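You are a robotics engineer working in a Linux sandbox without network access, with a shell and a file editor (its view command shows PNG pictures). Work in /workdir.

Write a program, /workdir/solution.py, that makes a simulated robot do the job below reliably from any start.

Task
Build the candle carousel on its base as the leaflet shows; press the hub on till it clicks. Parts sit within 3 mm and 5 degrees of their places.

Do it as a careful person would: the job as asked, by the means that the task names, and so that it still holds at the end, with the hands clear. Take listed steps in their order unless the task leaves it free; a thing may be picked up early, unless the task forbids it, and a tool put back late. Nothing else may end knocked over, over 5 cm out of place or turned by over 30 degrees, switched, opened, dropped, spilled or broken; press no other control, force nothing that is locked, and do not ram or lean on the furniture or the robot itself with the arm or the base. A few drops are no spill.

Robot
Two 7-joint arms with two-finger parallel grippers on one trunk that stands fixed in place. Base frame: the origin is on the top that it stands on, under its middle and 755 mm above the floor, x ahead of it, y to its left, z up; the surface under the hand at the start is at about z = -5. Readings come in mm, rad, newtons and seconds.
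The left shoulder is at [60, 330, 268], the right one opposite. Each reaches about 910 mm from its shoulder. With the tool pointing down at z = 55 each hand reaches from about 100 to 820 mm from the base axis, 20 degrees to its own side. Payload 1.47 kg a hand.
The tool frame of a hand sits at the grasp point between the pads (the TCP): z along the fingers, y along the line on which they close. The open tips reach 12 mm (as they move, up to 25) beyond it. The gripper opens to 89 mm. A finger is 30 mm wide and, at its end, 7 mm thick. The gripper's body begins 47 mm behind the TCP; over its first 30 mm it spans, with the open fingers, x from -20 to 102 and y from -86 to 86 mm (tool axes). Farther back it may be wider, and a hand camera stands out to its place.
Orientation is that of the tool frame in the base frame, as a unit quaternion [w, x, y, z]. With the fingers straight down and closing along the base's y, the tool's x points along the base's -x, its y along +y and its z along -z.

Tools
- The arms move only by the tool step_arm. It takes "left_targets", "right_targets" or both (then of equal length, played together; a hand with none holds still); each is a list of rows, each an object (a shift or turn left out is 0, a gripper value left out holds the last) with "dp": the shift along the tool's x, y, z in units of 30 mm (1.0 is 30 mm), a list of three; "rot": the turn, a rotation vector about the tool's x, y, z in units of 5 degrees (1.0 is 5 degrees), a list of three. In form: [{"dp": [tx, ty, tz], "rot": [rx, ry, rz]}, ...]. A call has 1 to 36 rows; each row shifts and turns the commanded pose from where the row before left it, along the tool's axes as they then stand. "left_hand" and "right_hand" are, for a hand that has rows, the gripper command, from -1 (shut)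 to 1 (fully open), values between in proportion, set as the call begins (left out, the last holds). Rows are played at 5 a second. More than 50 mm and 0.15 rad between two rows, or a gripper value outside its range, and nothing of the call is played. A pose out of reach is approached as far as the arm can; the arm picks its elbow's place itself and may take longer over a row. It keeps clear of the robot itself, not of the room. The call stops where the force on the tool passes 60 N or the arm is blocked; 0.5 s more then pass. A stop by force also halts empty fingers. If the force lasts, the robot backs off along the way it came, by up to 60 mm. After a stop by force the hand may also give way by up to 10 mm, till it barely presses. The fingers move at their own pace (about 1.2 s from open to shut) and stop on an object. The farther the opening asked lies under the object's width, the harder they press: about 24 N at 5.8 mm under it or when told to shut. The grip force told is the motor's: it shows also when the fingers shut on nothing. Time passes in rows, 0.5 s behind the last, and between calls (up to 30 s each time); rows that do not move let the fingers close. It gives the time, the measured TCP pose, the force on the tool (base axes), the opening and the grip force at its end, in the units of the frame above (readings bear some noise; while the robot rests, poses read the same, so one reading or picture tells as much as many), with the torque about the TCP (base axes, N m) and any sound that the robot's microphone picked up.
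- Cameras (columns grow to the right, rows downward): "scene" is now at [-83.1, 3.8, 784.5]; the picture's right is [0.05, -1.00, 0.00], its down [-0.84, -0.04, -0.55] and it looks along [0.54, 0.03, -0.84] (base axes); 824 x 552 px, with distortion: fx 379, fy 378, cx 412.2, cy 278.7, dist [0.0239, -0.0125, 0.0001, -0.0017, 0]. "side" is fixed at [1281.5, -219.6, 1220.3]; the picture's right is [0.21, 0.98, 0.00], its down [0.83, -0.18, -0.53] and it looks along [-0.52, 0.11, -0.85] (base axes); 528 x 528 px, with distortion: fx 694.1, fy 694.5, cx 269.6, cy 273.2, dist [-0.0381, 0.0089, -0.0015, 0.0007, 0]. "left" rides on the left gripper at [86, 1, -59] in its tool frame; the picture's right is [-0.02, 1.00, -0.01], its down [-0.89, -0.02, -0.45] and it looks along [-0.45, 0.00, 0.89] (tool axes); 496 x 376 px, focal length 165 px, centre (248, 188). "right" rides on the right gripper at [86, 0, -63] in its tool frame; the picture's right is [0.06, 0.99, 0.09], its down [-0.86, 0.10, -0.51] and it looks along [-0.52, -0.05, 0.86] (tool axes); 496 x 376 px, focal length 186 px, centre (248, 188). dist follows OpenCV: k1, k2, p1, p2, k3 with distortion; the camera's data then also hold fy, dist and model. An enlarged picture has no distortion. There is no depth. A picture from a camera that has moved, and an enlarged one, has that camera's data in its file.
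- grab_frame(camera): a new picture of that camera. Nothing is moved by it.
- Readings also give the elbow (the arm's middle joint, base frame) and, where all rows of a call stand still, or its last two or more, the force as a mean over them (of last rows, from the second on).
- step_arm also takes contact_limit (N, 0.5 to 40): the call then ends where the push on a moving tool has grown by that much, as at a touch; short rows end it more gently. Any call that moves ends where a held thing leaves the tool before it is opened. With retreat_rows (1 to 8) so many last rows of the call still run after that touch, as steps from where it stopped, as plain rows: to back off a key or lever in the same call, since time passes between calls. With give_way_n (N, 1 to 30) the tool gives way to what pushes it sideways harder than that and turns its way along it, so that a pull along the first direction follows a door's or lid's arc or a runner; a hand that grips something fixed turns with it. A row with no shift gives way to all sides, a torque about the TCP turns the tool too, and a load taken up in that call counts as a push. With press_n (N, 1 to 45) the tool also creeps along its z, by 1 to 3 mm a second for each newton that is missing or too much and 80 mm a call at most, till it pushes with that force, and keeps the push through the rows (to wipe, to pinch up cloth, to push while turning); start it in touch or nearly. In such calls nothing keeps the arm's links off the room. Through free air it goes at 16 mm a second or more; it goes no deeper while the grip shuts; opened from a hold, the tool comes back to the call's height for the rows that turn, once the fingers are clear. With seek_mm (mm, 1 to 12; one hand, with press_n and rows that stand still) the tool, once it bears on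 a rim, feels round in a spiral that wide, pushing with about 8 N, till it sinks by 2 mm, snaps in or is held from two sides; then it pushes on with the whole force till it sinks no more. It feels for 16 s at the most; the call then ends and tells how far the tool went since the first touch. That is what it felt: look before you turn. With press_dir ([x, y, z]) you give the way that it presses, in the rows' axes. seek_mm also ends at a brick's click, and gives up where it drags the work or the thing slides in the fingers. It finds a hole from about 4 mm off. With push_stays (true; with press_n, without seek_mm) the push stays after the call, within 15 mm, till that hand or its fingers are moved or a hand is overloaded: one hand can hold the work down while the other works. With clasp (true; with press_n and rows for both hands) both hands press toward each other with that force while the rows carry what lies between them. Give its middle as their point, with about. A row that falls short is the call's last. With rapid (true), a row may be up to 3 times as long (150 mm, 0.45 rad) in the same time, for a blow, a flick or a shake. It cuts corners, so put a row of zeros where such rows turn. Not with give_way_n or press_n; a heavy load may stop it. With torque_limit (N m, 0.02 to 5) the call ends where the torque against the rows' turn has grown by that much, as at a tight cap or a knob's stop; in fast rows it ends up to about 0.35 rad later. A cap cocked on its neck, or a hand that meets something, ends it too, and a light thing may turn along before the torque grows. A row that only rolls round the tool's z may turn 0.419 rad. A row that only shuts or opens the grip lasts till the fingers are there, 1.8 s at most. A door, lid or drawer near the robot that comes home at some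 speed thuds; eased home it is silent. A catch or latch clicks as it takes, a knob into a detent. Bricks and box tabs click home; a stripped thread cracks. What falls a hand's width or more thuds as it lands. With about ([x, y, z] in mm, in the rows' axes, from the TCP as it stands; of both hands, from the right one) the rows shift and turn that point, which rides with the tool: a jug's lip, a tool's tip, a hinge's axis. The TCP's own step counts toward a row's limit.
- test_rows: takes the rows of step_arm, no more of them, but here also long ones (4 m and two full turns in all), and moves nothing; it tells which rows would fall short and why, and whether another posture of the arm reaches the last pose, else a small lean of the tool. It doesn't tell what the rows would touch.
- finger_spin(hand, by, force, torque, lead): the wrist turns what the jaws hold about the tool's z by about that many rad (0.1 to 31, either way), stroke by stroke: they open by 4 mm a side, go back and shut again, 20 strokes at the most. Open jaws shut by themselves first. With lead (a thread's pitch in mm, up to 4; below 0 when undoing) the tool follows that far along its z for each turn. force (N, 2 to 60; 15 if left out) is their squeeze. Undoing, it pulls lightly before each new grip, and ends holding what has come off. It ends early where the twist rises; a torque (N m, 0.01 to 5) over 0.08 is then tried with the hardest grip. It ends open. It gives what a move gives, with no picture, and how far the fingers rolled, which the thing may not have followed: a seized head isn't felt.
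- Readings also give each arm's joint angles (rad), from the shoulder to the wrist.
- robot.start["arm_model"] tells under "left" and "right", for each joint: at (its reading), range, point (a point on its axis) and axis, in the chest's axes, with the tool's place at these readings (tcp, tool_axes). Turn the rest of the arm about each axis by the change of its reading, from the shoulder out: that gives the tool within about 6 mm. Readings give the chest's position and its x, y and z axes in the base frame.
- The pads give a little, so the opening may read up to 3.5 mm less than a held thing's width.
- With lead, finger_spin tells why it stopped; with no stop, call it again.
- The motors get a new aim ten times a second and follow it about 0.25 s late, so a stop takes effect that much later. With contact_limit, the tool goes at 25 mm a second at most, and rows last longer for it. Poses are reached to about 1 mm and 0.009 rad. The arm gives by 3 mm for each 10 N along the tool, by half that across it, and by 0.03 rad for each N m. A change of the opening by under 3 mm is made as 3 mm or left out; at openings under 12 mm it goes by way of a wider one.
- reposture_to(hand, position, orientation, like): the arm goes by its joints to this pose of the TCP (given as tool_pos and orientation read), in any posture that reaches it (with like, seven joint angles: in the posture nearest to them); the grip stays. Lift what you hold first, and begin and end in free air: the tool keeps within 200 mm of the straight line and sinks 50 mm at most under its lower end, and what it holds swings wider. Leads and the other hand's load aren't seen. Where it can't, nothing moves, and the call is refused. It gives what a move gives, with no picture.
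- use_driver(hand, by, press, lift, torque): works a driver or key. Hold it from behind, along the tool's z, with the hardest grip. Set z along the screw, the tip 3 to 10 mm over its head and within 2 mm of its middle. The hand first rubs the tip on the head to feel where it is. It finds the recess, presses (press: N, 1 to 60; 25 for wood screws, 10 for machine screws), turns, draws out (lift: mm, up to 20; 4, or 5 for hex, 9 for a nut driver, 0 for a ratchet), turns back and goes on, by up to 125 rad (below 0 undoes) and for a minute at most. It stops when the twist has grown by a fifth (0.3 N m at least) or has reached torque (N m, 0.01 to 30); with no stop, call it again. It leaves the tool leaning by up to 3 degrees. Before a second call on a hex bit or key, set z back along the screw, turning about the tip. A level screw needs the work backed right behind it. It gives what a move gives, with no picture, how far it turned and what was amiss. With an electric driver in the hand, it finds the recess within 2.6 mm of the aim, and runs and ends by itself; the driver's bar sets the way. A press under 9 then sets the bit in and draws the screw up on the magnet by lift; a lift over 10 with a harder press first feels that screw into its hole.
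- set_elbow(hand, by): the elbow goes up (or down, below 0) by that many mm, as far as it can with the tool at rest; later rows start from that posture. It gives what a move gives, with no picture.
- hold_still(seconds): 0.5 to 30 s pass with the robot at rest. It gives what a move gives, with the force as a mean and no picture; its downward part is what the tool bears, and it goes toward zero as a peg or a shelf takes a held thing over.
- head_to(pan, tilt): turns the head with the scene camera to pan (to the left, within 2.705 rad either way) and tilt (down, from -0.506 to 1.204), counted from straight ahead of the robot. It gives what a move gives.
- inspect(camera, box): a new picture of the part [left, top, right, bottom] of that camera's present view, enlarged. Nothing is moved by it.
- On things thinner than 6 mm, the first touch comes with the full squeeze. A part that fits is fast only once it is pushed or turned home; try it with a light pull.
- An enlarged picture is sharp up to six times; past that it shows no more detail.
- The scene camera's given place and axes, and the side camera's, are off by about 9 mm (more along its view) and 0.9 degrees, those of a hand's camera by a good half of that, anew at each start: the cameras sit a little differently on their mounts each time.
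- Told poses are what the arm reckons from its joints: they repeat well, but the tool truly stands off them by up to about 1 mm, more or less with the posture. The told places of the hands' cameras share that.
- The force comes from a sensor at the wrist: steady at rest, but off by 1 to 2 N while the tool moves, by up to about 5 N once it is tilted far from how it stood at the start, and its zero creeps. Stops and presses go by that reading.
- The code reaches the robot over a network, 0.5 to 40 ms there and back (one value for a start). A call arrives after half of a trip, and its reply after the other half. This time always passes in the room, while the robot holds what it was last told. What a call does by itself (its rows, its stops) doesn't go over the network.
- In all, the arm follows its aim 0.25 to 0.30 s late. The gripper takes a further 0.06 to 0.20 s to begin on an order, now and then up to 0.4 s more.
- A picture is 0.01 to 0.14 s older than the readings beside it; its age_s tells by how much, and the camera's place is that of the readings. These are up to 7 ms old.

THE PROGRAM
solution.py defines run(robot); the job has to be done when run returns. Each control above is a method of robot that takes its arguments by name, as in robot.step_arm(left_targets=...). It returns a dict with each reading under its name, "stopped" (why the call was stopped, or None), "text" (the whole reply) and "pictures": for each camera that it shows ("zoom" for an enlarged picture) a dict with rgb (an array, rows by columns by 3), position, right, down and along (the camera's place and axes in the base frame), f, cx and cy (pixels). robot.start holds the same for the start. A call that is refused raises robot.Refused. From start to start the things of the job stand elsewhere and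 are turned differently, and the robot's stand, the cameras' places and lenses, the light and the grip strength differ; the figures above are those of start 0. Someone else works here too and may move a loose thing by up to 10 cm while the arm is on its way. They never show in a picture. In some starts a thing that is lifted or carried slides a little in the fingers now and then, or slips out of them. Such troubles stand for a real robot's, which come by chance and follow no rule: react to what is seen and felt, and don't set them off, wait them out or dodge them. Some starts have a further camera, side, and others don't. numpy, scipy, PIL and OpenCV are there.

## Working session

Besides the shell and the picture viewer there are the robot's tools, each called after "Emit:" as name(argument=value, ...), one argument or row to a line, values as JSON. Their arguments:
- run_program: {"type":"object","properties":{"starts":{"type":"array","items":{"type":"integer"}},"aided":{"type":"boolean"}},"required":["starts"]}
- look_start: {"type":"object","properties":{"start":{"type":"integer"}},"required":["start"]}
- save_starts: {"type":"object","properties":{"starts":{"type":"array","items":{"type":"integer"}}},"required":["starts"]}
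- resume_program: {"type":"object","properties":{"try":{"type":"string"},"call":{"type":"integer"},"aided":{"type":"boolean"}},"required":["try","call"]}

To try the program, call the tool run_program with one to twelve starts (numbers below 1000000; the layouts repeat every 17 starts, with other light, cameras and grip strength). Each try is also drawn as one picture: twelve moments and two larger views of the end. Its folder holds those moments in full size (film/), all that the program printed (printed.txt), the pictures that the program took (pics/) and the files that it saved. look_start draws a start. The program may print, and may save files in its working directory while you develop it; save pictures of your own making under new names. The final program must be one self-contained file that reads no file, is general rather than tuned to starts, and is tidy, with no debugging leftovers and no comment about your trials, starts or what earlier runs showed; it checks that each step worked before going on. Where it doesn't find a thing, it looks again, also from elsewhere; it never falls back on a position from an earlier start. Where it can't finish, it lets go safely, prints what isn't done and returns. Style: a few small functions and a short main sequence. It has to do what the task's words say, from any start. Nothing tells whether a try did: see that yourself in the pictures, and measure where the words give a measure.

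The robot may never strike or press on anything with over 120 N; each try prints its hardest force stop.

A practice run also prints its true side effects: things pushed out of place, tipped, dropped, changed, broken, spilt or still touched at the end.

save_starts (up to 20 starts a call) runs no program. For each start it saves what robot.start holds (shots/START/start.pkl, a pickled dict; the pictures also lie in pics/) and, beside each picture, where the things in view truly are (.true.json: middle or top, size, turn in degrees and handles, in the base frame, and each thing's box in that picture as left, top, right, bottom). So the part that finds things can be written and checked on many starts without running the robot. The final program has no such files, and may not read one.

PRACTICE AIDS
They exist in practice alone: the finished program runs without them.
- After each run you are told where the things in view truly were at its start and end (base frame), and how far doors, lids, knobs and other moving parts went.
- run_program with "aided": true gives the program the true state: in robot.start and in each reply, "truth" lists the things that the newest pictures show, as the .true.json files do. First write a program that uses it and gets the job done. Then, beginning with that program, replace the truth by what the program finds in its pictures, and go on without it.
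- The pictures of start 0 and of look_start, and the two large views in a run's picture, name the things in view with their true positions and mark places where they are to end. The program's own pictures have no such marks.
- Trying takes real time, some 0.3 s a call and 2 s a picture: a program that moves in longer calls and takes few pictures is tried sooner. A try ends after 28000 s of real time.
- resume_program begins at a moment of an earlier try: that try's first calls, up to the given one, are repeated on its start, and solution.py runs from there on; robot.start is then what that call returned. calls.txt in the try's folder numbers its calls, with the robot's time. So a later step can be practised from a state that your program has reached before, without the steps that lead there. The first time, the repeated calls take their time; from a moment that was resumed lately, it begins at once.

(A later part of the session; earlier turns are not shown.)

```bash
cd /workdir && wc -l dev/src/*.py && cat dev/build.sh
```

```text
  209 dev/src/a_geometry.py
   82 dev/src/b_parts.py
  222 dev/src/c_vision.py
  137 dev/src/d_search.py
  178 dev/src/e_arm.py
  133 dev/src/f_shop.py
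  270 dev/src/g_find.py
  209 dev/src/h_plan.py
  448 dev/src/i_skills.py
 1888 total
#!/bin/bash
# build.sh [final]
cd /workdir/dev
if [ "$1" = final ]; then cat src/*.py > ../solution.py; else cat src/*.py debug.py > ../solution.py; fi
python -m py_compile ../solution.py && wc -l ../solution.py
```

```bash
cd /workdir/dev/src && cat i_skills.py
```

```text
# ---------------------------------------------------------------- watching the carousel

def arrange(shop):
    """Puts the built parts where their seats now are."""
    for part in shop.built:
        part.pose = part.parent.pose @ part.seat


def free_seats(shop, kind):
    """What takes the kind, and its seats that are still empty."""
    _, parent, seats = next(step for step in LEAFLET if step[0] == kind)
    parent = shop.the(parent)
    taken = [part.seat for part in shop.built if part.kind == kind]
    seats = [seat for seat in seats if all(distance(seat, other) > 5 for other in taken)]
    return parent, [seat @ turn('z', angle) for seat in seats for angle in ((0, 180) if kind == 'turntable' else (0,))]


def set_rotor(shop, angle):
    turntable = shop.the('turntable')
    turntable.seat = pose_of(turntable.seat[:3, 3]) @ turn('z', angle)
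    arrange(shop)


def rotor_angle(shop):
    return heading(shop.the('turntable').seat[:, 0])


def rotor_marks(shop):
    """What shows how the rotor is turned."""
    return [part.holes() if part.kind in ('turntable', 'hub') else part
            for part in shop.built if part.kind in ROTOR]


def follow_rotor(shop, views):
    """Finds how the rotor is turned: near how it was or, if the views do not bear that out, all round."""
    @functools.cache
    def likelihood(by):
        set_rotor(shop, before + by)
        return support(rotor_marks(shop), views, shop.things, 2.5) - min(abs(by), 60) / 10

    before = rotor_angle(shop)
    best = max(range(-18, 19, 6), key=likelihood)
    if likelihood(best) < 6 * len(rotor_marks(shop)):
        best = max(range(-180, 180, 6), key=likelihood)
    set_rotor(shop, before + best)
    marks = rotor_marks(shop)
    fit(marks, views, leeway(0.2, (0.1, 0.1, 3)), 3, shop.things, marks[0].pose)
    set_rotor(shop, heading((inv(shop.the('base').pose) @ marks[0].pose)[:, 0]))


def follow_carousel(shop, views, head=None):
    """Brings the place of the base and the turn of the rotor up to date."""
    base = shop.the('base')
    base.pose = shift(z=shop.floor - base.pose[2, 3]) @ base.pose
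    arrange(shop)
    steady = [base, *(part for part in shop.built if part.kind not in ('snowman', 'fir', 'vane'))]
    fit(steady, views, leeway((3, 3, 0.4), (0, 0, 2)), 5, shop.things, base.pose)
    arrange(shop)
    if support(steady, views, shop.things, 1) < 0:
        raise Astray('the carousel is not where it was')
    if head:
        aim_head(shop, steady, head, leeway(1.5, 0.2), 4)
    if shop.built:
        follow_rotor(shop, [*views, head] if head else views)


def refind_carousel(shop):
    """Searches for the base again, after it has not been where it was."""
    base, tiles = shop.the('base'), head_tiles(shop)
    found = find_large(shop, 'base', tiles, shop.floor)
    if not found:
        raise Setback('the base is not to be seen')
    angle = heading(base.pose[:, 0])
    base.pose = shift(*found.pose[:2, 3], shop.floor) @ turn('z', angle + wrap(heading(found.pose[:, 0]) - angle, 180))
    arrange(shop)
    follow_carousel(shop, tiles)


def misfit(part, pose):
    """How far a part is from a pose, as a share of what is allowed."""
    nearest = min((pose @ way for way in symmetries(part.kind)), key=lambda way: norm(rotation_vector(inv(way) @ part.pose)))
    round_ = PERIODS.get(part.kind) == 0 or part.kind in ('turntable', 'hub')
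    degrees = (degrees_between(nearest[:3, 2], part.pose[:3, 2]) if round_
               else np.degrees(norm(rotation_vector(inv(nearest) @ part.pose))))
    return max(norm(part.middle - part.copy(nearest).middle) / (4 if part.kind == 'vane' else 2.5), degrees / 4.5)


def count_as_built(shop, part, parent, seat):
    angle = heading((inv(parent.pose @ seat) @ part.pose)[:, 0]) if part.kind in ('turntable', 'hub') else 0
    part.parent, part.seat = parent, seat @ turn('z', angle) @ turn('y', VANE_SAG if part.kind == 'vane' else 0)
    shop.built.append(part)
    arrange(shop)


def accept_if_seated(shop, part):
    """Counts a part that was found as built if it sits in one of its seats."""
    parent, seats = free_seats(shop, part.kind)
    seat = min(seats, key=lambda one: misfit(part, parent.pose @ one))
    if misfit(part, parent.pose @ seat) < 1:
        count_as_built(shop, part, parent, seat)
    return part in shop.built


def look_round(shop, thing, count, radius, reach):
    """Pictures of the carousel or a part of it from several sides, some from low down."""
    views = []
    for _ in range(count):
        views.append(look(shop, shop.arms_by_distance(thing)[0], thing, radius, reach, views, steep=(30, 50, 68)))
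    return views


def confirm(shop, part, views):
    """Whether these or better views show a built part in its seat; if not, it counts as loose again."""
    for closer in False, True:
        if closer:
            views = look_round(shop, part, 2, part.shape.radius + 45, 260)
            follow_carousel(shop, views)
        seen = part.copy()
        fit([seen], views, leeway(2, (3, 3, 5)), 4, shop.besides(part))
        if agreement(seen, views, shop.besides(part)) > 0.3 and misfit(seen, part.pose) < 1:
            if part.kind in ('turntable', 'hub'):
                part.seat = part.seat @ turn('z', heading((inv(part.pose) @ seen.pose)[:, 0]))
            arrange(shop)
            return True
    shop.built.remove(part)
    return False


def check_work(shop):
    """Looks the carousel over from all round; whether every built part is still in its seat."""
    whole = Thing('carousel', shop.the('base').pose, Shape(('wood', lathe((80, 30), (80, 170)))))
    views = look_round(shop, whole, 3, 130, 330)
    follow_carousel(shop, views)
    bearing = [part.parent for part in shop.built]
    return all([confirm(shop, part, views) for part in list(shop.built) if part not in bearing])


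# ---------------------------------------------------------------- handling a part

def holds(arm, part, grip):
    return arm.gap > max(grip.width - 6, GENTLE.get(part.kind, 0) + 1.5)


def take_hold(shop, part, plan, views=()):
    """Closes the fingers on the part, after a last look from just above it."""
    arm, gap, relative = plan.arm, plan.grip.width + PLAY, inv(part.pose) @ plan.tool
    _, back, _ = handling(shop, arm, plan.tool[None], gap, LIFT, shop.besides(part))
    arm.set_gap(gap)
    travel(shop, arm, back[0], plan.tool @ shift(z=-BACK))
    view = hand_picture(shop, arm, part.middle, part.shape.radius + 25)
    if part in shop.built:
        follow_carousel(shop, [view])
    else:
        fit([part], [*views, view], leeway(2, 1), 3, shop.things)
    if agreement(part, [view], shop.things) < 0.35:
        raise Setback(f'the {part.kind} is no longer where it was')
    tool = part.pose @ relative
    if arm.glide(tool @ shift(z=-12), contact_limit=8) or arm.glide(tool, 2.5, contact_limit=6):
        if distance(arm.pose, tool) > 2:
            arm.glide(tool @ shift(z=-BACK))
            raise Setback(f'the fingers met something on the way to the {part.kind}')
    arm.set_gap(GENTLE.get(part.kind, 0))
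    if not holds(arm, part, plan.grip) or arm.gap > plan.grip.width + 5.5:
        let_go(arm, gap)
        raise Setback(f'the fingers did not get the {part.kind}')


def let_go(arm, gap):
    arm.load = None
    arm.set_gap(gap)
    arm.glide(arm.pose @ shift(z=-12), 4)
    arm.glide(arm.pose @ shift(z=12 - BACK), contact_limit=15)


def check_load(shop, arm):
    if arm.load and not holds(arm, arm.load, arm.grip):
        part, arm.load = arm.load, None
        shop.things.remove(part)
        arm.glide(arm.pose @ shift(z=-30), contact_limit=8)
        raise Fallen(f'the {part.kind} has slipped out of the fingers')


def squared(hold, point):
    """The hold after flat faces of the part have come to lie against the pads."""
    closing = hold[:3, 1]
    face = np.sign(closing) * (abs(closing) == abs(closing).max())
    swing = unit(np.cross(closing, face)) * np.radians(degrees_between(closing, face))
    return twist(np.r_[point, swing]) @ shift(*-point) @ hold


def held_askew(arm):
    return arm.load.kind == 'vane' and arm.gap > 13.5


def find_in_hand(shop, arm, views):
    """Measures how the part sits in the fingers, where it may have swung or slid; returns how surely."""
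    part, tries = arm.load, []
    if part.kind in ('vane', 'beam') and not held_askew(arm):
        part.pose = arm.pose @ inv(squared(arm.hold, arm.grip.point))
    frame = pose_of(place_points(part.pose, arm.grip.point), arm.pose[:3, :3])
    for slide, errors, reach in ((0, leeway((0.8, 0.3, 1.2), (1, 5, 2)), 4), (0, leeway((5, 0.5, 6), (6, 15, 4)), 12),
                                 (12, leeway((5, 0.5, 6), (6, 15, 4)), 12)):
        moved = part.copy(shift(z=-slide) @ part.pose)
        fit([moved], views, errors, reach, shop.besides(part), frame)
        tries.append((agreement(moved, views, shop.besides(part), 0.4) + 0.04 * (not tries), moved.pose))
    score, part.pose = max(tries, key=lambda item: item[0])
    arm.hold = inv(part.pose) @ arm.pose
    return score


def look_at_load(shop, arm):
    check_load(shop, arm)
    return find_in_hand(shop, arm, [hand_picture(shop, arm, arm.load.middle, arm.load.shape.radius + 25)])


def pick_up(shop, part, plan, views):
    """Takes the part and lifts it; whether it then sits in the fingers well enough to be built in."""
    arm = plan.arm
    take_hold(shop, part, plan, views)
    if part.kind == 'beam':
        shop.uneven.append(Thing('trestles', part.pose, Shape(('grey', box(-60, 60, -30, 30, -8, 0)))))
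    arm.load, arm.grip, arm.hold = part, plan.grip, inv(part.pose) @ arm.pose
    arm.hold = arm.hold @ shift(y=(inv(arm.hold) @ np.r_[plan.grip.point, 1])[1])
    start = arm.pose
    if not arm.glide(shift(z=18) @ start, 4, contact_limit=15):
        arm.glide(shift(z=LIFT) @ start, 14)
    return look_at_load(shop, arm) > 0.33 and not held_askew(arm)


def carry_over(shop, arm, targets, rise, raised, extra=0.0):
    """Takes the held part to above the best of the targets; returns the pose that it is to get there."""
    part, grip = arm.load, arm.grip._replace(pose=arm.hold)
    costs, tools = grip_costs(shop, arm, part, targets, [grip], rise, raised)
    if not np.isfinite(costs.min()):
        raise Setback(f'the {part.kind} cannot be put there as it is held')
    tool = tools[(costs[:, 0] + extra).argmin(), 0]
    _, _, above = handling(shop, arm, tool[None], grip.width + PLAY, rise, shop.besides(part))
    travel(shop, arm, above[0], shift(z=rise) @ tool)
    check_load(shop, arm)
    return shift(z=-raised) @ tool @ inv(arm.hold)


def lay_down(shop, arm):
    """Leaves the held part on the mat, the right way up if that can be done, else as it hangs."""
    check_load(shop, arm)
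    up = -arm.hold[:3, 2]
    hanging = -np.degrees(np.arcsin(np.clip(up[0], -1, 1))), heading(up[:0:-1]), 3, 50
    places, costs = lying_places(shop, arm.load, [*RELEASES[arm.load.kind], hanging])
    place = carry_over(shop, arm, places, LIFT, DROP, costs)
    look_at_load(shop, arm)
    if not arm.glide(shift(z=8) @ place @ arm.hold, 8, contact_limit=6):
        arm.glide(shift(z=-6) @ place @ arm.hold, 1.3, contact_limit=4)
    let_go(arm, arm.grip.width + PLAY)


def lower_into(shop, arm, seat, nudges):
    """Lowers the held part into its seat, feeling round it where it meets the rim."""
    entry, goal = ENTRIES[arm.load.kind], seat @ arm.hold
    for nudge in nudges:
        mouth = shift(*nudge, entry + 2.5) @ goal
        arm.glide(mouth, 4, contact_limit=8)
        arm.glide(mouth)
        for limit in 4, 8:
            arm.glide(shift(z=goal[2, 3] - 3 - arm.pose[2, 3]) @ arm.pose, 1.3, contact_limit=limit)
            check_load(shop, arm)
            if (arm.pose - goal)[2, 3] < arm.grip.early + 2.5:
                return True
        arm.glide(shift(z=mouth[2, 3] - arm.pose[2, 3]) @ arm.pose, 4)
    return False


def press_home(arm):
    """Presses the hub straight down, harder and harder, till it clicks."""
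    for force in 15, 25, 33, 40, 45:
        if arm.clicked:
            break
        arm.step([{}] * 6, press_n=force, press_dir=(-arm.pose[2, :3]).tolist())
    if not arm.clicked:
        arm.glide(shift(z=ENTRIES['hub'] + HOVER) @ arm.pose, 4)
        raise Setback('the hub has not clicked')


def watch(shop, arm, point, radius):
    """Pictures by the hand and the head, by which the carousel and the held part are brought up to date."""
    own, head = hand_picture(shop, arm, point, radius), head_picture(shop, point, radius + 20)
    check_load(shop, arm)
    follow_carousel(shop, [own], head)
    if arm.load:
        find_in_hand(shop, arm, [own, head])
    return own, head


def hover(shop, arm, radius):
    """Brings the held part over a free seat, once more if it has shifted much; returns its pose in that seat."""
    part = arm.load
    parent, seats = free_seats(shop, part.kind)
    for _ in range(2):
        goal = carry_over(shop, arm, [parent.pose @ seat for seat in seats], ENTRIES[part.kind] + HOVER,
                          arm.grip.early + 1.5)
        seat, planned = inv(parent.pose) @ goal, goal @ arm.hold
        watch(shop, arm, (part.middle + goal[:3, 3]) / 2, radius)
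        if abs(place_points(parent.pose @ seat @ arm.hold - planned, [(0, 0, 20), (0, 0, -60)])).max() < 6:
            break
    return parent.pose @ seat


def insert(shop, arm):
    """Puts the held part into a free seat, and checks that it sits there."""
    part, arm.clicked = arm.load, False
    radius = max(70, part.shape.radius + 25)
    for ring in 0, 0.9, 1.6:
        goal = hover(shop, arm, radius)
        nudges = [(0, 0)] + [turn('z', angle)[:2, 0] * ring for angle in range(0, 360, 60) if ring]
        if lower_into(shop, arm, goal, nudges):
            watch(shop, arm, part.middle, radius)
            if part.kind == 'hub' or misfit(part, shift(z=arm.grip.early) @ goal) < 2.5:
                break
        arm.glide(shift(z=(goal @ arm.hold - arm.pose)[2, 3] + ENTRIES[part.kind] + HOVER) @ arm.pose, 5)
    else:
        raise Setback(f'the {part.kind} does not go in')
    if part.kind == 'hub':
        press_home(arm)
    let_go(arm, arm.grip.width + PLAY)
    parent, seats = free_seats(shop, part.kind)
    count_as_built(shop, part, parent, min(seats, key=lambda seat: norm(parent.pose @ seat - goal)))
    if not confirm(shop, part, watch(shop, arm, part.middle, radius)):
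        raise Setback(f'the {part.kind} does not seem to sit right')


def turn_rotor(shop, by):
    """Turns the rotor by its spindle or, once that is on, by the hub."""
    handle = [part for part in shop.built if part.kind in ('turntable', 'hub')][-1]
    grips, plans = [grip for grip in GRIPS[handle.kind] if grip.pose[2, 2] < -0.999], []
    for arm, grip in itertools.product(shop.arms, grips):
        tools = handle.pose @ symmetries(handle.kind) @ grip.pose
        costs, joints, _ = handling(shop, arm, tools, grip.width + PLAY, LIFT, shop.besides(handle))
        ends = joints[:, 6] - np.radians(by) * (arm.axes[6] @ arm.tool[:3, 2])
        plans += [Plan(cost + grip.cost + arm.parked + abs(end) / 3, arm, grip, tool)
                  for cost, end, tool in zip(costs, ends, tools) if abs(end) < 2.8 and np.isfinite(cost)]
    plan, angle = cheapest(plans), rotor_angle(shop) + by
    if not plan.arm:
        raise Setback('no hand can turn the rotor')
    take_hold(shop, handle, plan)
    plan.arm.glide(plan.arm.pose @ turn('z', rotor_angle(shop) - angle), contact_limit=12)
    set_rotor(shop, angle)
    let_go(plan.arm, plan.grip.width + PLAY)
    follow_carousel(shop, [hand_picture(shop, plan.arm, handle.middle, 110)])


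# ---------------------------------------------------------------- the job

def set_aside(shop, blocker):
    """Moves a loose part that is in the way to a free place."""
    blocker.failures += 1
    part, views = study(shop, blocker)
    if part:
        plan = cheapest(plan for arm in shop.arms for plan in ways_to_take(shop, arm, part))
        if not plan.arm:
            raise Setback(f'no grip suits the {part.kind} that is in the way')
        pick_up(shop, part, plan, views)
        lay_down(shop, plan.arm)


def fit_part(shop, kind):
    """Finds a loose part of the kind and builds it in, or lays it ready for that."""
    part, views = find_part(shop, kind)
    if accept_if_seated(shop, part):
        return
    part.failures += 1
    takes = {arm: ways_to_take(shop, arm, part) for arm in shop.arms}
    if not any(takes.values()):
        return set_aside(shop, find_blocker(shop, part))
    plan, by, direct = plan_direct(shop, part, takes), 0, True
    if plan.cost > 16 and kind in ROTOR and kind != 'turntable':
        turned, angle = plan_with_turn(shop, part, takes)
        plan, by = (turned._replace(cost=turned.cost + 4), angle) if turned.cost + 4 < plan.cost else (plan, 0)
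    if plan.cost > 20 and (detour := plan_detour(shop, part, takes)).cost + 10 < plan.cost:
        plan, by, direct = detour, 0, False
    if by:
        turn_rotor(shop, by)
    if not pick_up(shop, part, plan, views) or not direct:
        return lay_down(shop, plan.arm)
    try:
        insert(shop, plan.arm)
    except Astray:
        refind_carousel(shop)
        insert(shop, plan.arm)


def missing(shop):
    return [kind for kind, count in PARTS.items() for _ in range(count - sum(p.kind == kind for p in shop.built))]


def free_hands(shop):
    """Puts down what a hand still holds."""
    for arm in shop.arms:
        if arm.load:
            lay_down(shop, arm)


def next_move(shop):
    """Does the next thing that the carousel needs; whether it is finished."""
    free_hands(shop)
    if missing(shop):
        fit_part(shop, missing(shop)[0])
    elif abs(wrap(rotor_angle(shop), 180)) > 3:
        turn_rotor(shop, -wrap(rotor_angle(shop), 180))
    else:
        return check_work(shop)
    return False


def build(shop):
    tries, remedy = collections.Counter(), None
    while tries[len(shop.built)] < 12:
        tries[len(shop.built)] += 1
        try:
            if remedy:
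                remedy(shop)
                remedy = None
            if next_move(shop):
                return
        except Setback as setback:
            print(f'Setback: {setback}.')
            remedy = {Astray: refind_carousel, Fallen: check_work}.get(type(setback))
    raise Hopeless('too many setbacks')


def withdraw(shop):
    """Leaves the hands empty and clear of the work."""
    for step in free_hands, free_hands, lambda _: park(shop, *shop.arms):
        try:
            step(shop)
        except Setback as setback:
            print(f'Setback: {setback}.')


def run(robot):
    shop = Shop(robot)
    try:
        survey(shop)
        build(shop)
        print('The carousel is built.')
    except (Setback, Hopeless) as reason:
        print(f'Stopped: {reason}. Not built in: {", ".join(missing(shop)) or "nothing"}.')
    withdraw(shop)
```

```bash
cd /workdir/dev/src && cat a_geometry.py b_parts.py c_vision.py
```

```text
"""Builds the candle carousel on its base, in the order of the leaflet.

Each part is a set of convex pieces. The same pieces are matched to the edges in the pictures and
serve to keep the hands clear. Lengths are in mm and poses are 4 x 4 matrices in the base frame.
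"""
import collections
import functools
import itertools

import cv2
import numpy as np
from numpy.linalg import inv, norm
from scipy.spatial import ConvexHull
from scipy.spatial.transform import Rotation


class Setback(Exception):
    """A step did not work; it may be tried again."""


class Astray(Setback):
    """The carousel has been moved."""


class Fallen(Setback):
    """A part has left the fingers."""


class Hopeless(Exception):
    """A step cannot be done."""


# ---------------------------------------------------------------- poses

STILL = np.eye(4)


def pose_of(position, rotation=STILL[:3, :3]):
    pose = np.eye(4)
    pose[:3, :3], pose[:3, 3] = rotation, position
    return pose


def shift(x=0.0, y=0.0, z=0.0):
    return pose_of((x, y, z))


def turn(axis, degrees):
    i, j = {'x': (1, 2), 'y': (2, 0), 'z': (0, 1)}[axis]
    pose, angle = np.eye(4), np.radians(degrees)
    pose[i, i] = pose[j, j] = np.cos(angle)
    pose[j, i], pose[i, j] = np.sin(angle), -np.sin(angle)
    return pose


def twist(step):
    """The pose for a shift and a rotation vector."""
    return pose_of(step[:3], Rotation.from_rotvec(step[3:]).as_matrix())


def rotation_vector(pose):
    return Rotation.from_matrix(pose[..., :3, :3]).as_rotvec()


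def place_points(pose, points):
    """Points given in a pose, or in each of several, as seen from outside."""
    origin = pose[:3, 3] if pose.ndim == 2 else pose[..., None, :3, 3]
    return np.asarray(points) @ pose[..., :3, :3].swapaxes(-1, -2) + origin


def unit(vectors):
    return vectors / (norm(vectors, axis=-1, keepdims=True) + 1e-12)


def degrees_between(a, b):
    return np.degrees(np.arccos(np.clip(unit(a) @ unit(b), -1, 1)))


def heading(vector):
    return np.degrees(np.arctan2(vector[1], vector[0]))


def wrap(angle, period=360):
    return (angle + period / 2) % period - period / 2


def distance(a, b):
    return norm(a[:3, 3] - b[:3, 3])


def tilt_of(pose):
    return degrees_between(pose[:3, 2], STILL[:3, 2])


# ---------------------------------------------------------------- shapes

def box(x0, x1, y0, y1, z0, z1):
    return np.array(list(itertools.product((x0, x1), (y0, y1), (z0, z1))), float)


def lathe(*profile, x=0.0, y=0.0):
    """Corners of a solid of revolution through the given (radius, height) pairs."""
    count = 4 * int(3 + 1.6 * np.sqrt(max(radius for radius, _ in profile)))
    angles = np.arange(count) * 2 * np.pi / count
    return np.vstack([np.c_[x + radius * np.cos(angles), y + radius * np.sin(angles), np.full(count, z)]
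                      for radius, z in profile])


def spot(radius, z, x=0.0, y=0.0):
    """A round mark on a level face, such as the mouth of a hole."""
    return lathe((radius, z - 0.02), (radius, z + 0.02), x=x, y=y)


BEVELS = unit(np.array([way for way in itertools.product((-1, 0, 1), repeat=3) if any(way)]))


def hull_of(corners):
    """Bounding planes and true edges (two ends, two faces) of the convex hull."""
    hull = ConvexHull(corners)
    planes, face = np.unique(hull.equations.round(6) + 0.0, axis=0, return_inverse=True)
    edges = [(*np.delete(triangle, k), face[i], face[j]) for i, triangle in enumerate(hull.simplices)
             for k, j in enumerate(hull.neighbors[i]) if face[i] < face[j]]
    edges = np.array(edges)
    bevels = np.c_[BEVELS, -(corners @ BEVELS.T).max(0)]
    return np.vstack([planes, bevels]), corners[edges[:, :2]], edges[:, 2:]


def along_edges(ends, step):
    """Evenly spread points on the edges, with the edge of each."""
    lengths = norm(ends[:, 1] - ends[:, 0], axis=1)
    passed = np.cumsum(lengths)
    marks = np.arange(step / 2, passed[-1], step)
    edge = np.searchsorted(passed, marks)
    share = ((passed[edge] - marks) / lengths[edge])[:, None]
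    return ends[edge, 0] * share + ends[edge, 1] * (1 - share), edge


class Shape:
    """Convex pieces, each given as (colour, corners)."""

    def __init__(self, *pieces):
        planes, ends, faces = zip(*(hull_of(corners) for _, corners in pieces))
        self.first = np.cumsum([0] + [len(p) for p in planes[:-1]])
        self.planes, self.ends = np.vstack(planes), np.vstack(ends)
        self.faces = np.vstack([f + first for f, first in zip(faces, self.first)])
        self.piece = np.repeat(np.arange(len(pieces)), [len(e) for e in ends])
        self.pieces, self.colours = pieces, np.array([colour for colour, _ in pieces])
        self.corners = np.vstack([corners for _, corners in pieces])
        self.middle = (self.corners.min(0) + self.corners.max(0)) / 2
        self.radius = norm(self.corners - self.middle, axis=1).max()

    def skin(self):
        points = np.vstack([self.corners, along_edges(self.ends, 2.0)[0]])
        return points[np.unique((points * 6 / self.radius).round(), axis=0, return_index=True)[1]]

    def holes(self):
        return Shape(*(piece for piece in self.pieces if piece[0] == 'hole'))

    def heights(self, points):
        return points @ self.planes[:, :3].T + self.planes[:, 3]

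    def gaps(self, points):
        """How far each point is at least from the shape; below zero inside it."""
        return np.maximum.reduceat(self.heights(points), self.first, axis=1).min(1)

    def crossed(self, eye, points, beyond=1.0):
        """For each point and piece: does the line of sight pass through the piece?"""
        at_eye = self.heights(eye) + 0.3
        slope = self.heights(points) + 0.3 - at_eye + 1e-9
        meet = -at_eye / slope
        enter = np.maximum.reduceat(np.where(slope < 0, meet, 0), self.first, axis=1)
        leave = np.minimum.reduceat(np.where(slope > 0, meet, beyond), self.first, axis=1)
        return enter < np.minimum(leave, beyond)

    def outline(self, eye, step):
        """Points of the visible outline, with their outward directions and colours."""
        facing = self.heights(eye) > 0
        rim = np.flatnonzero(facing[self.faces[:, 0]] != facing[self.faces[:, 1]])
        points, edge = along_edges(self.ends[rim], step)
        edge = rim[edge]
        outward = unit(np.cross(self.ends[edge, 1] - self.ends[edge, 0], points - eye))
        bisector = self.planes[self.faces[edge], :3].sum(1)
        outward *= np.sign((outward * bisector).sum(1))[:, None]
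        colours = self.colours[self.piece[edge]]
        blends = self.crossed(eye, points + outward, 9.0) & (colours[:, None] == self.colours)
        seen = ~self.crossed(eye, points).any(1) & ~blends.any(1)
        return points[seen], outward[seen], colours[seen]


class Balls:
    """A part of the robot, as a cluster of balls."""

    def __init__(self, centres, radii):
        self.centres, self.radii = centres, radii

    def hides(self, eye, points):
        apart = norm(self.centres - eye, axis=1) > self.radii + 10
        centres, radii = self.centres[apart] - eye, self.radii[apart]
        ahead = unit(points - eye) @ centres.T
        nearest = np.clip(ahead, 0, norm(points - eye, axis=1)[:, None])
        return ((centres ** 2).sum(1) - 2 * nearest * ahead + nearest ** 2 < radii ** 2).any(1)


def string_of_balls(start, end, radius, pitch=0.8):
    """Rows of centre and radius."""
    count = 1 + int(np.ceil(norm(np.subtract(end, start)) / radius / pitch))
    return np.c_[np.linspace(start, end, count), np.full(count, radius)]


def stem_roll(degrees):
    """A turn of a vane about its stem."""
    return shift(z=6) @ turn('x', degrees) @ shift(z=-6)


def vane_blade():
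    half = [(38, 8), (92, 26), (100, 18)]
    flat = [(x, side * y, z) for x, y in half for side in (-1, 1) for z in (4.75, 7.25)]
    return place_points(stem_roll(30), flat)


def easel_rib(y):
    return np.array([(x, y + side, z) for x, z in ((88, 3), (-69, 3), (-17, 190)) for side in (-1.5, 1.5)])


MAT_THICKNESS, VANE_SAG = 12, 2.5
SHAPES = {
    'base': Shape(('brown', lathe((98, 8), (100, 10), (100, 28), (98, 30))),
                  ('brass', lathe((16, 30), (16, 32.5))),
                  ('brass', lathe((4, 32.5), (4, 47), (3, 48))),
                  *[('hole', spot(4.8, 30, x=x)) for x in (-70, 70)],
                  *[('hole', spot(19.8, 30, y=y)) for y in (-74.2, 74.2)]),
    'turntable': Shape(('white', lathe((49.3, 0), (50, 0.7), (50, 11.3), (49.3, 12))),
                       ('wood', lathe((9, 12), (9, 89))),
                       ('brass', lathe((4, 89), (4, 135), (3, 136))),
                       ('hole', spot(4.8, 12, x=34))),
    'snowman': Shape(('wood', lathe((3.8, 0), (4.5, 0.7), (4.5, 11))),
                     ('white', lathe((8, 11), (11.7, 14.5), (13.5, 20), (13.5, 23), (12, 28), (8.3, 32))),
                     ('white', lathe((8, 32), (10, 38), (10.4, 42), (9.5, 46), (7.5, 49))),
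                     ('black', lathe((10.3, 49), (10.3, 51.5))),
                     ('black', lathe((7, 51.5), (7, 63)))),
    'fir': Shape(('wood', lathe((3.8, 0), (4.5, 0.7), (4.5, 11))),
                 ('brown', lathe((10.5, 11), (10.5, 23))),
                 ('green', lathe((14, 23), (7, 39))),
                 ('green', lathe((12, 39), (5.7, 54))),
                 ('green', lathe((9, 54), (0.4, 73)))),
    'tealight': Shape(('metal', lathe((18.3, 0), (19, 0.7), (19, 21.5))), ('white', spot(18.7, 21.5))),
    'post': Shape(('wood', lathe((3.8, 0), (4.5, 0.7), (4.5, 12))),
                  ('red', lathe((7.3, 12), (8, 12.7), (8, 111.3), (7.3, 112))),
                  ('wood', lathe((4.5, 112), (4.5, 123.3), (3.8, 124)))),
    'beam': Shape(('brown', box(-85, 85, -12, 12, 0, 12)),
                  *[('hole', spot(5.15 if x else 4.5, z, x=x)) for x in (-70, 0, 70) for z in (0, 12)]),
    'hub': Shape(('red', lathe((36.3, 0), (37, 0.7), (37, 15.3), (36.3, 16))),
                 ('brass', lathe((8.5, 16), (8.5, 36), (0.6, 50))),
                 *[('hole', place_points(turn('z', angle), box(19.3, 30.7, -3.7, 3.7, z - 0.02, z + 0.02)))
                   for angle in range(0, 360, 60) for z in (0, 16)]),
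    'vane': Shape(('wood', box(-7, 40, -5.9, 5.9, 0, 11.8)), ('wood', vane_blade()),
                  ('wood', box(-5.4, 5.4, -3.4, 3.4, -14, 0))),
    'holder': Shape(('grey', box(-14, 14, -14, 14, 0, 16)), ('hole', spot(5, 16))),
    'mat': Shape(('mat', box(-450, 450, -140, 140, -MAT_THICKNESS, 0))),
    'easel': Shape(('card', place_points(shift(96) @ turn('y', -30), box(-4, 0, -213, 213, 2, 299))),
                   ('card', box(-98, 96, -210, 210, 0, 3)), *[('card', easel_rib(y)) for y in (-138, 138)]),
    'trunk': Shape(('dark', lathe((65, -10), (65, 330), x=-15)), ('dark', lathe((60, 330), (60, 900), x=-55)),
                   *[('dark', lathe((60, -10), (60, 170), x=60, y=y)) for y in (-330, 330)]),
}

SHAPES['pegless vane'] = Shape(*SHAPES['vane'].pieces[:2])

# The ways each kind lies on a level top and propped on something, as (pitch, roll).
RESTS = {'turntable': [(0, 0), (110, 0)], 'snowman': [(0, 0), (96, 0)], 'fir': [(0, 0), (97, 0)],
         'tealight': [(0, 0), (90, 0), (180, 0)], 'post': [(0, 0), (90, 0)], 'beam': [(0, 0), (0, 90)],
         'hub': [(0, 0), (137, 0)], 'vane': [(11, -30), (0, -58), (-8, -79), (-8, 98), (0, 134), (0, 163)]}
PROPPED = {'tealight': [(35, 0)], 'hub': [(90, 0)], 'vane': [(3, 0), (0, -20)]}
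# The turn about its axis after which a kind looks the same; 0 for the round ones.
PERIODS = {'base': 180, 'mat': 180, 'beam': 180, 'hub': 60, 'holder': 90, 'snowman': 0, 'fir': 0,
           'tealight': 0, 'post': 0}

# The steps of the leaflet: the kind of part, what takes it, and its seats there.
LEAFLET = [('turntable', 'base', [shift(z=32.5)]),
           ('snowman', 'turntable', [shift(34, 0, 1)]),
           ('fir', 'turntable', [shift(-34, 0, 1)]),
           ('tealight', 'base', [shift(0, y, 18) for y in (-74.2, 74.2)]),
           ('post', 'base', [shift(x, 0, 18) for x in (-70, 70)]),
           ('beam', 'base', [shift(z=130)]),
           ('hub', 'turntable', [shift(z=120.5)]),
           ('vane', 'hub', [turn('z', angle) @ shift(25, 0, 16) for angle in range(0, 360, 60)])]
PARTS = {kind: len(seats) for kind, _, seats in LEAFLET}
ROTOR = 'turntable', 'snowman', 'fir', 'hub', 'vane'
# How far above its seat each kind begins to enter.
ENTRIES = {'turntable': 16, 'snowman': 11, 'fir': 11, 'tealight': 12, 'post': 12, 'beam': 39, 'hub': 16, 'vane': 14}


# ---------------------------------------------------------------- pictures

class Thing:
    """Something in the room, as far as it is known."""

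    def __init__(self, kind, pose, shape=None):
        self.kind, self.pose, self.shape = kind, pose, shape or SHAPES[kind]
        self.score, self.failures, self.parent, self.seat = 0.0, 0, None, None

    def copy(self, pose=None):
        return Thing(self.kind, self.pose if pose is None else pose, self.shape)

    def holes(self):
        return Thing(self.kind, self.pose, self.shape.holes)

    @property
    def middle(self):
        return place_points(self.pose, self.shape.middle)

    def local(self, points):
        return (points - self.pose[:3, 3]) @ self.pose[:3, :3]

    def hides(self, eye, points):
        rays = points - eye
        share = np.clip((rays @ (self.middle - eye)) / (rays ** 2).sum(1), 0, 1)
        hidden = norm(eye + share[:, None] * rays - self.middle, axis=1) < self.shape.radius
        if hidden.any():
            hidden[hidden] = self.shape.crossed(self.local(eye), self.local(points[hidden])).any(1)
        return hidden


ANY = -999, 999
COLOURS = {  # ranges of hue (degrees), saturation and brightness
    'brown': ((14, 44), (0.42, 1), (0.12, 0.78)), 'brass': ((-5, 50), (0.6, 1), (0.2, 1)),
    'wood': ((22, 52), (0.27, 0.82), (0.3, 1)), 'red': ((-20, 21), (0.5, 1), (0.22, 1)),
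    'green': ((100, 145), (0.52, 1), (0.14, 0.65)), 'mat': ((100, 165), (0.2, 0.8), (0.1, 0.6)),
    'white': (ANY, (0, 0.28), (0.3, 1)), 'grey': (ANY, (0, 0.34), (0.12, 0.85)),
    'black': (ANY, (0, 0.5), (0, 0.3)), 'card': (ANY, (0, 0.36), (0.25, 1)),
}


def likeness(rgb, colour):
    """How well each pixel suits the colour, from 0 to 1."""
    hue, saturation, brightness = cv2.split(cv2.cvtColor(rgb / np.float32(255), cv2.COLOR_RGB2HSV))
    result = 1.0
    for value, (low, high), fade in zip((wrap(hue - 120) + 120, saturation, brightness), COLOURS[colour],
                                        (12, 0.1, 0.1)):
        result = result * np.clip(1 + np.minimum(value - low, high - value) / fade, 0, 1)
    return result


def edge_value(step, inner=None, outer=None):
    """What an edge counts for, given how well its two sides suit the colour expected inside."""
    value = step ** 2 / (step ** 2 + 14 ** 2)
    return value if inner is None else value * (0.12 + 0.88 * inner) * (1 - 0.35 * outer)


def sample(image, pixels):
    return cv2.remap(image, pixels.astype(np.float32), None, cv2.INTER_LINEAR, borderMode=cv2.BORDER_REPLICATE)


class View:
    """A picture with its camera, and the parts of the robot that stand before it."""

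    def __init__(self, rgb, pose, focal, centre, blockers=()):
        self.rgb, self.pose, self.focal, self.centre = rgb, pose, focal, np.array(centre)
        self.blockers = list(blockers)
        self.size = np.array(rgb.shape[1::-1])
        self.levels = {}

    @property
    def eye(self):
        return self.pose[:3, 3]

    def project(self, points):
        seen = (points - self.eye) @ self.pose[:3, :3]
        return self.centre + self.focal * seen[..., :2] / np.maximum(seen[..., 2:], 1)

    def shows(self, points, border=3):
        pixels = self.project(points)
        return ((pixels > border) & (pixels < self.size - 1 - border)).all(-1)

    def level(self, blur):
        """The blurred picture and its edge tensor, scaled to read the height of a step."""
        if blur not in self.levels:
            smooth = cv2.GaussianBlur(self.rgb.astype(np.float32), (0, 0), blur)
            gain = np.hypot(blur, 1.0) * 0.31
            dx, dy = cv2.Sobel(smooth, -1, 1, 0, scale=gain), cv2.Sobel(smooth, -1, 0, 1, scale=gain)
            self.levels[blur] = smooth, np.dstack([(dx * dx - dy * dy).sum(2), 2 * (dx * dy).sum(2)])
        return self.levels[blur]


def view_of(picture, mount=STILL, blockers=()):
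    axes = Rotation.from_matrix(np.c_[picture['right'], picture['down'], picture['along']]).as_matrix()
    centre = picture['cx'] - 0.5, picture['cy'] - 0.5
    return View(picture['rgb'], pose_of(picture['position'], axes) @ mount, picture['f'], centre, blockers)


def floor_grid(floor, low, high, pixel):
    x, y = np.meshgrid(np.arange(low[0], high[0], pixel), np.arange(high[1], low[1], -pixel))
    return np.dstack([x, y, np.full(x.shape, floor)])


def from_above(views, floor, low, high, pixel):
    """Pictures from one camera place, redrawn as one that looks straight down on the floor."""
    eye, ground = views[0].eye, floor_grid(floor, low, high, pixel)
    rgb, best = np.zeros(ground.shape, np.uint8), np.full(ground.shape[:2], -np.inf)
    for view in views:
        pixels = view.project(ground)
        inside = np.minimum(np.minimum(pixels, view.size - pixels).min(2), 3) + view.focal * 1e-4
        blur = 0.4 * pixel * view.focal / norm(np.r_[(low + high) / 2, floor] - eye)
        better = inside > best
        rgb[better], best[better] = sample(cv2.GaussianBlur(view.rgb, (0, 0), blur), pixels)[better], inside[better]
    centre = (eye[0] - low[0]) / pixel, (high[1] - eye[1]) / pixel
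    return View(rgb, pose_of(eye) @ turn('x', 180), (eye[2] - floor) / pixel, centre, views[0].blockers)


# ---------------------------------------------------------------- matching shapes to edges

BLURS = 0.8, 1.5, 3.0


class Match:
    """The edges of a view that lie across the outline of a thing, up to reach (mm) from it."""

    def __init__(self, thing, view, reach, others):
        step = max(thing.shape.radius / 40, 1.0, 2 * norm(thing.middle - view.eye) / view.focal)
        points, outward, colours = thing.shape.outline(thing.local(view.eye), step)
        points, outward = place_points(thing.pose, points), outward @ thing.pose[:3, :3].T
        seen = view.shows(points)
        for other in [*others, *view.blockers]:
            if other is not thing:
                seen[seen] = ~other.hides(view.eye, points[seen])
        self.share = seen.mean() if len(seen) else 0.0
        self.view, self.points, self.colours = view, points[seen], colours[seen]
        self.normals = unit(outward[seen] @ view.pose[:3, :2])
        depth = np.median((self.points - view.eye) @ view.pose[:3, 2]) if seen.any() else np.inf
        self.spread = max(0.8, reach * view.focal / depth / 2)
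        self.offsets = np.linspace(-3, 3, 33) * self.spread
        self.strength = self.edges() if seen.any() else np.zeros((0, len(self.offsets)))

    def edges(self):
        blur = min(BLURS, key=lambda value: abs(value - self.spread / 4))
        smooth, tensor = self.view.level(blur)
        normals = self.normals[:, None]
        pixels = self.view.project(self.points)[:, None] + self.offsets[:, None] * normals
        doubled = np.dstack([normals[..., 0] ** 2 - normals[..., 1] ** 2, 2 * normals[..., 0] * normals[..., 1]])
        step = np.sqrt(np.maximum((sample(tensor, pixels) * doubled).sum(2), 0))
        peak = np.zeros(step.shape, bool)
        peak[:, 1:-1] = (step[:, 1:-1] > step[:, :-2]) & (step[:, 1:-1] >= step[:, 2:])
        inner, outer = (sample(smooth, pixels + side * (1 + 1.5 * blur) * normals) for side in (-1, 1))
        for colour in set(self.colours):
            rows = self.colours == colour
            sides = [likeness(side[rows], colour) for side in (inner, outer) if colour in COLOURS]
            step[rows] = edge_value(step[rows], *sides)
        return step * peak

    def pull(self, moved):
        """For outline points moved by so many pixels: how far to their edges, and how surely."""
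        weights = self.strength * np.exp(-0.5 * ((self.offsets - moved[:, None]) / self.spread) ** 2)
        sure = weights.max(1, initial=0)
        weights = weights ** 2
        return (weights @ self.offsets) / (weights.sum(1) + 1e-12) - moved, sure

    def sure(self):
        return self.pull(np.zeros(len(self.points)))[1]

    def slopes(self, frame):
        """How the outline moves in the picture with a small twist in the given frame."""
        view = self.view
        seen = (self.points - view.eye) @ view.pose[:3, :3]
        lean = (self.normals * seen[:, :2]).sum(1) / seen[:, 2]
        across = (np.c_[self.normals, -lean] * view.focal / seen[:, 2:]) @ view.pose[:3, :3].T
        return np.c_[across @ frame[:3, :3], np.cross(self.points - frame[:3, 3], across) @ frame[:3, :3]]


def leeway(mm, degrees):
    """Expected errors of a pose, for three shifts and three turns."""
    return np.maximum(np.r_[np.broadcast_to(mm, 3), np.radians(np.broadcast_to(degrees, 3))], 1e-5)


def fit(things, views, errors, reach, others=(), frame=None, mount_errors=leeway(0, 0)):
    """Moves the things as one body till their outlines lie on the edges of the views.

    With mount_errors the cameras are corrected too, all alike; that correction is returned.
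    """
    frame = pose_of(things[0].middle) if frame is None else frame
    scale, total = np.r_[errors, mount_errors], np.zeros(12)
    poses, cameras = [thing.pose for thing in things], [view.pose for view in views]
    for factor in 0.6 ** np.arange(max(3, 1 + int(np.log(reach / 0.3) / 0.51))):
        matches = [Match(thing, view, reach * factor, [*things, *others]) for view in views for thing in things]
        slopes = [np.c_[match.slopes(frame), -match.slopes(match.view.pose)] * scale for match in matches]
        step = np.zeros(12)
        for _ in range(4):
            normal, right = np.eye(12), -(total + step)
            for match, slope in zip(matches, slopes):
                way, sure = match.pull(slope @ step)
                weighted = slope.T * sure / (2 * match.spread) ** 2
                normal, right = normal + weighted @ slope, right + weighted @ way
            step += np.linalg.solve(normal, right)
        total += step
        motion, mount = frame @ twist((total * scale)[:6]) @ inv(frame), twist((total * scale)[6:])
        for thing, pose in zip(things, poses):
            thing.pose = motion @ pose
        for view, pose in zip(views, cameras):
            view.pose = pose @ mount
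    return mount


def support(things, views, others, reach):
    """How much of the outlines lies on edges, less what wrong outlines would find by chance."""
    return sum((Match(thing, view, reach, others).sure() - 0.3).sum() for thing in things for view in views)


def agreement(thing, views, others=(), reach=0.8):
    """How well the views bear out the thing, from 0 to 1."""
    matches = [Match(thing, view, reach, others) for view in views]
    sure = np.concatenate([match.sure() for match in matches])
    share = max(match.share for match in matches)
    return sure.mean() * min(1.0, share / 0.4) if len(sure) else 0.0
```

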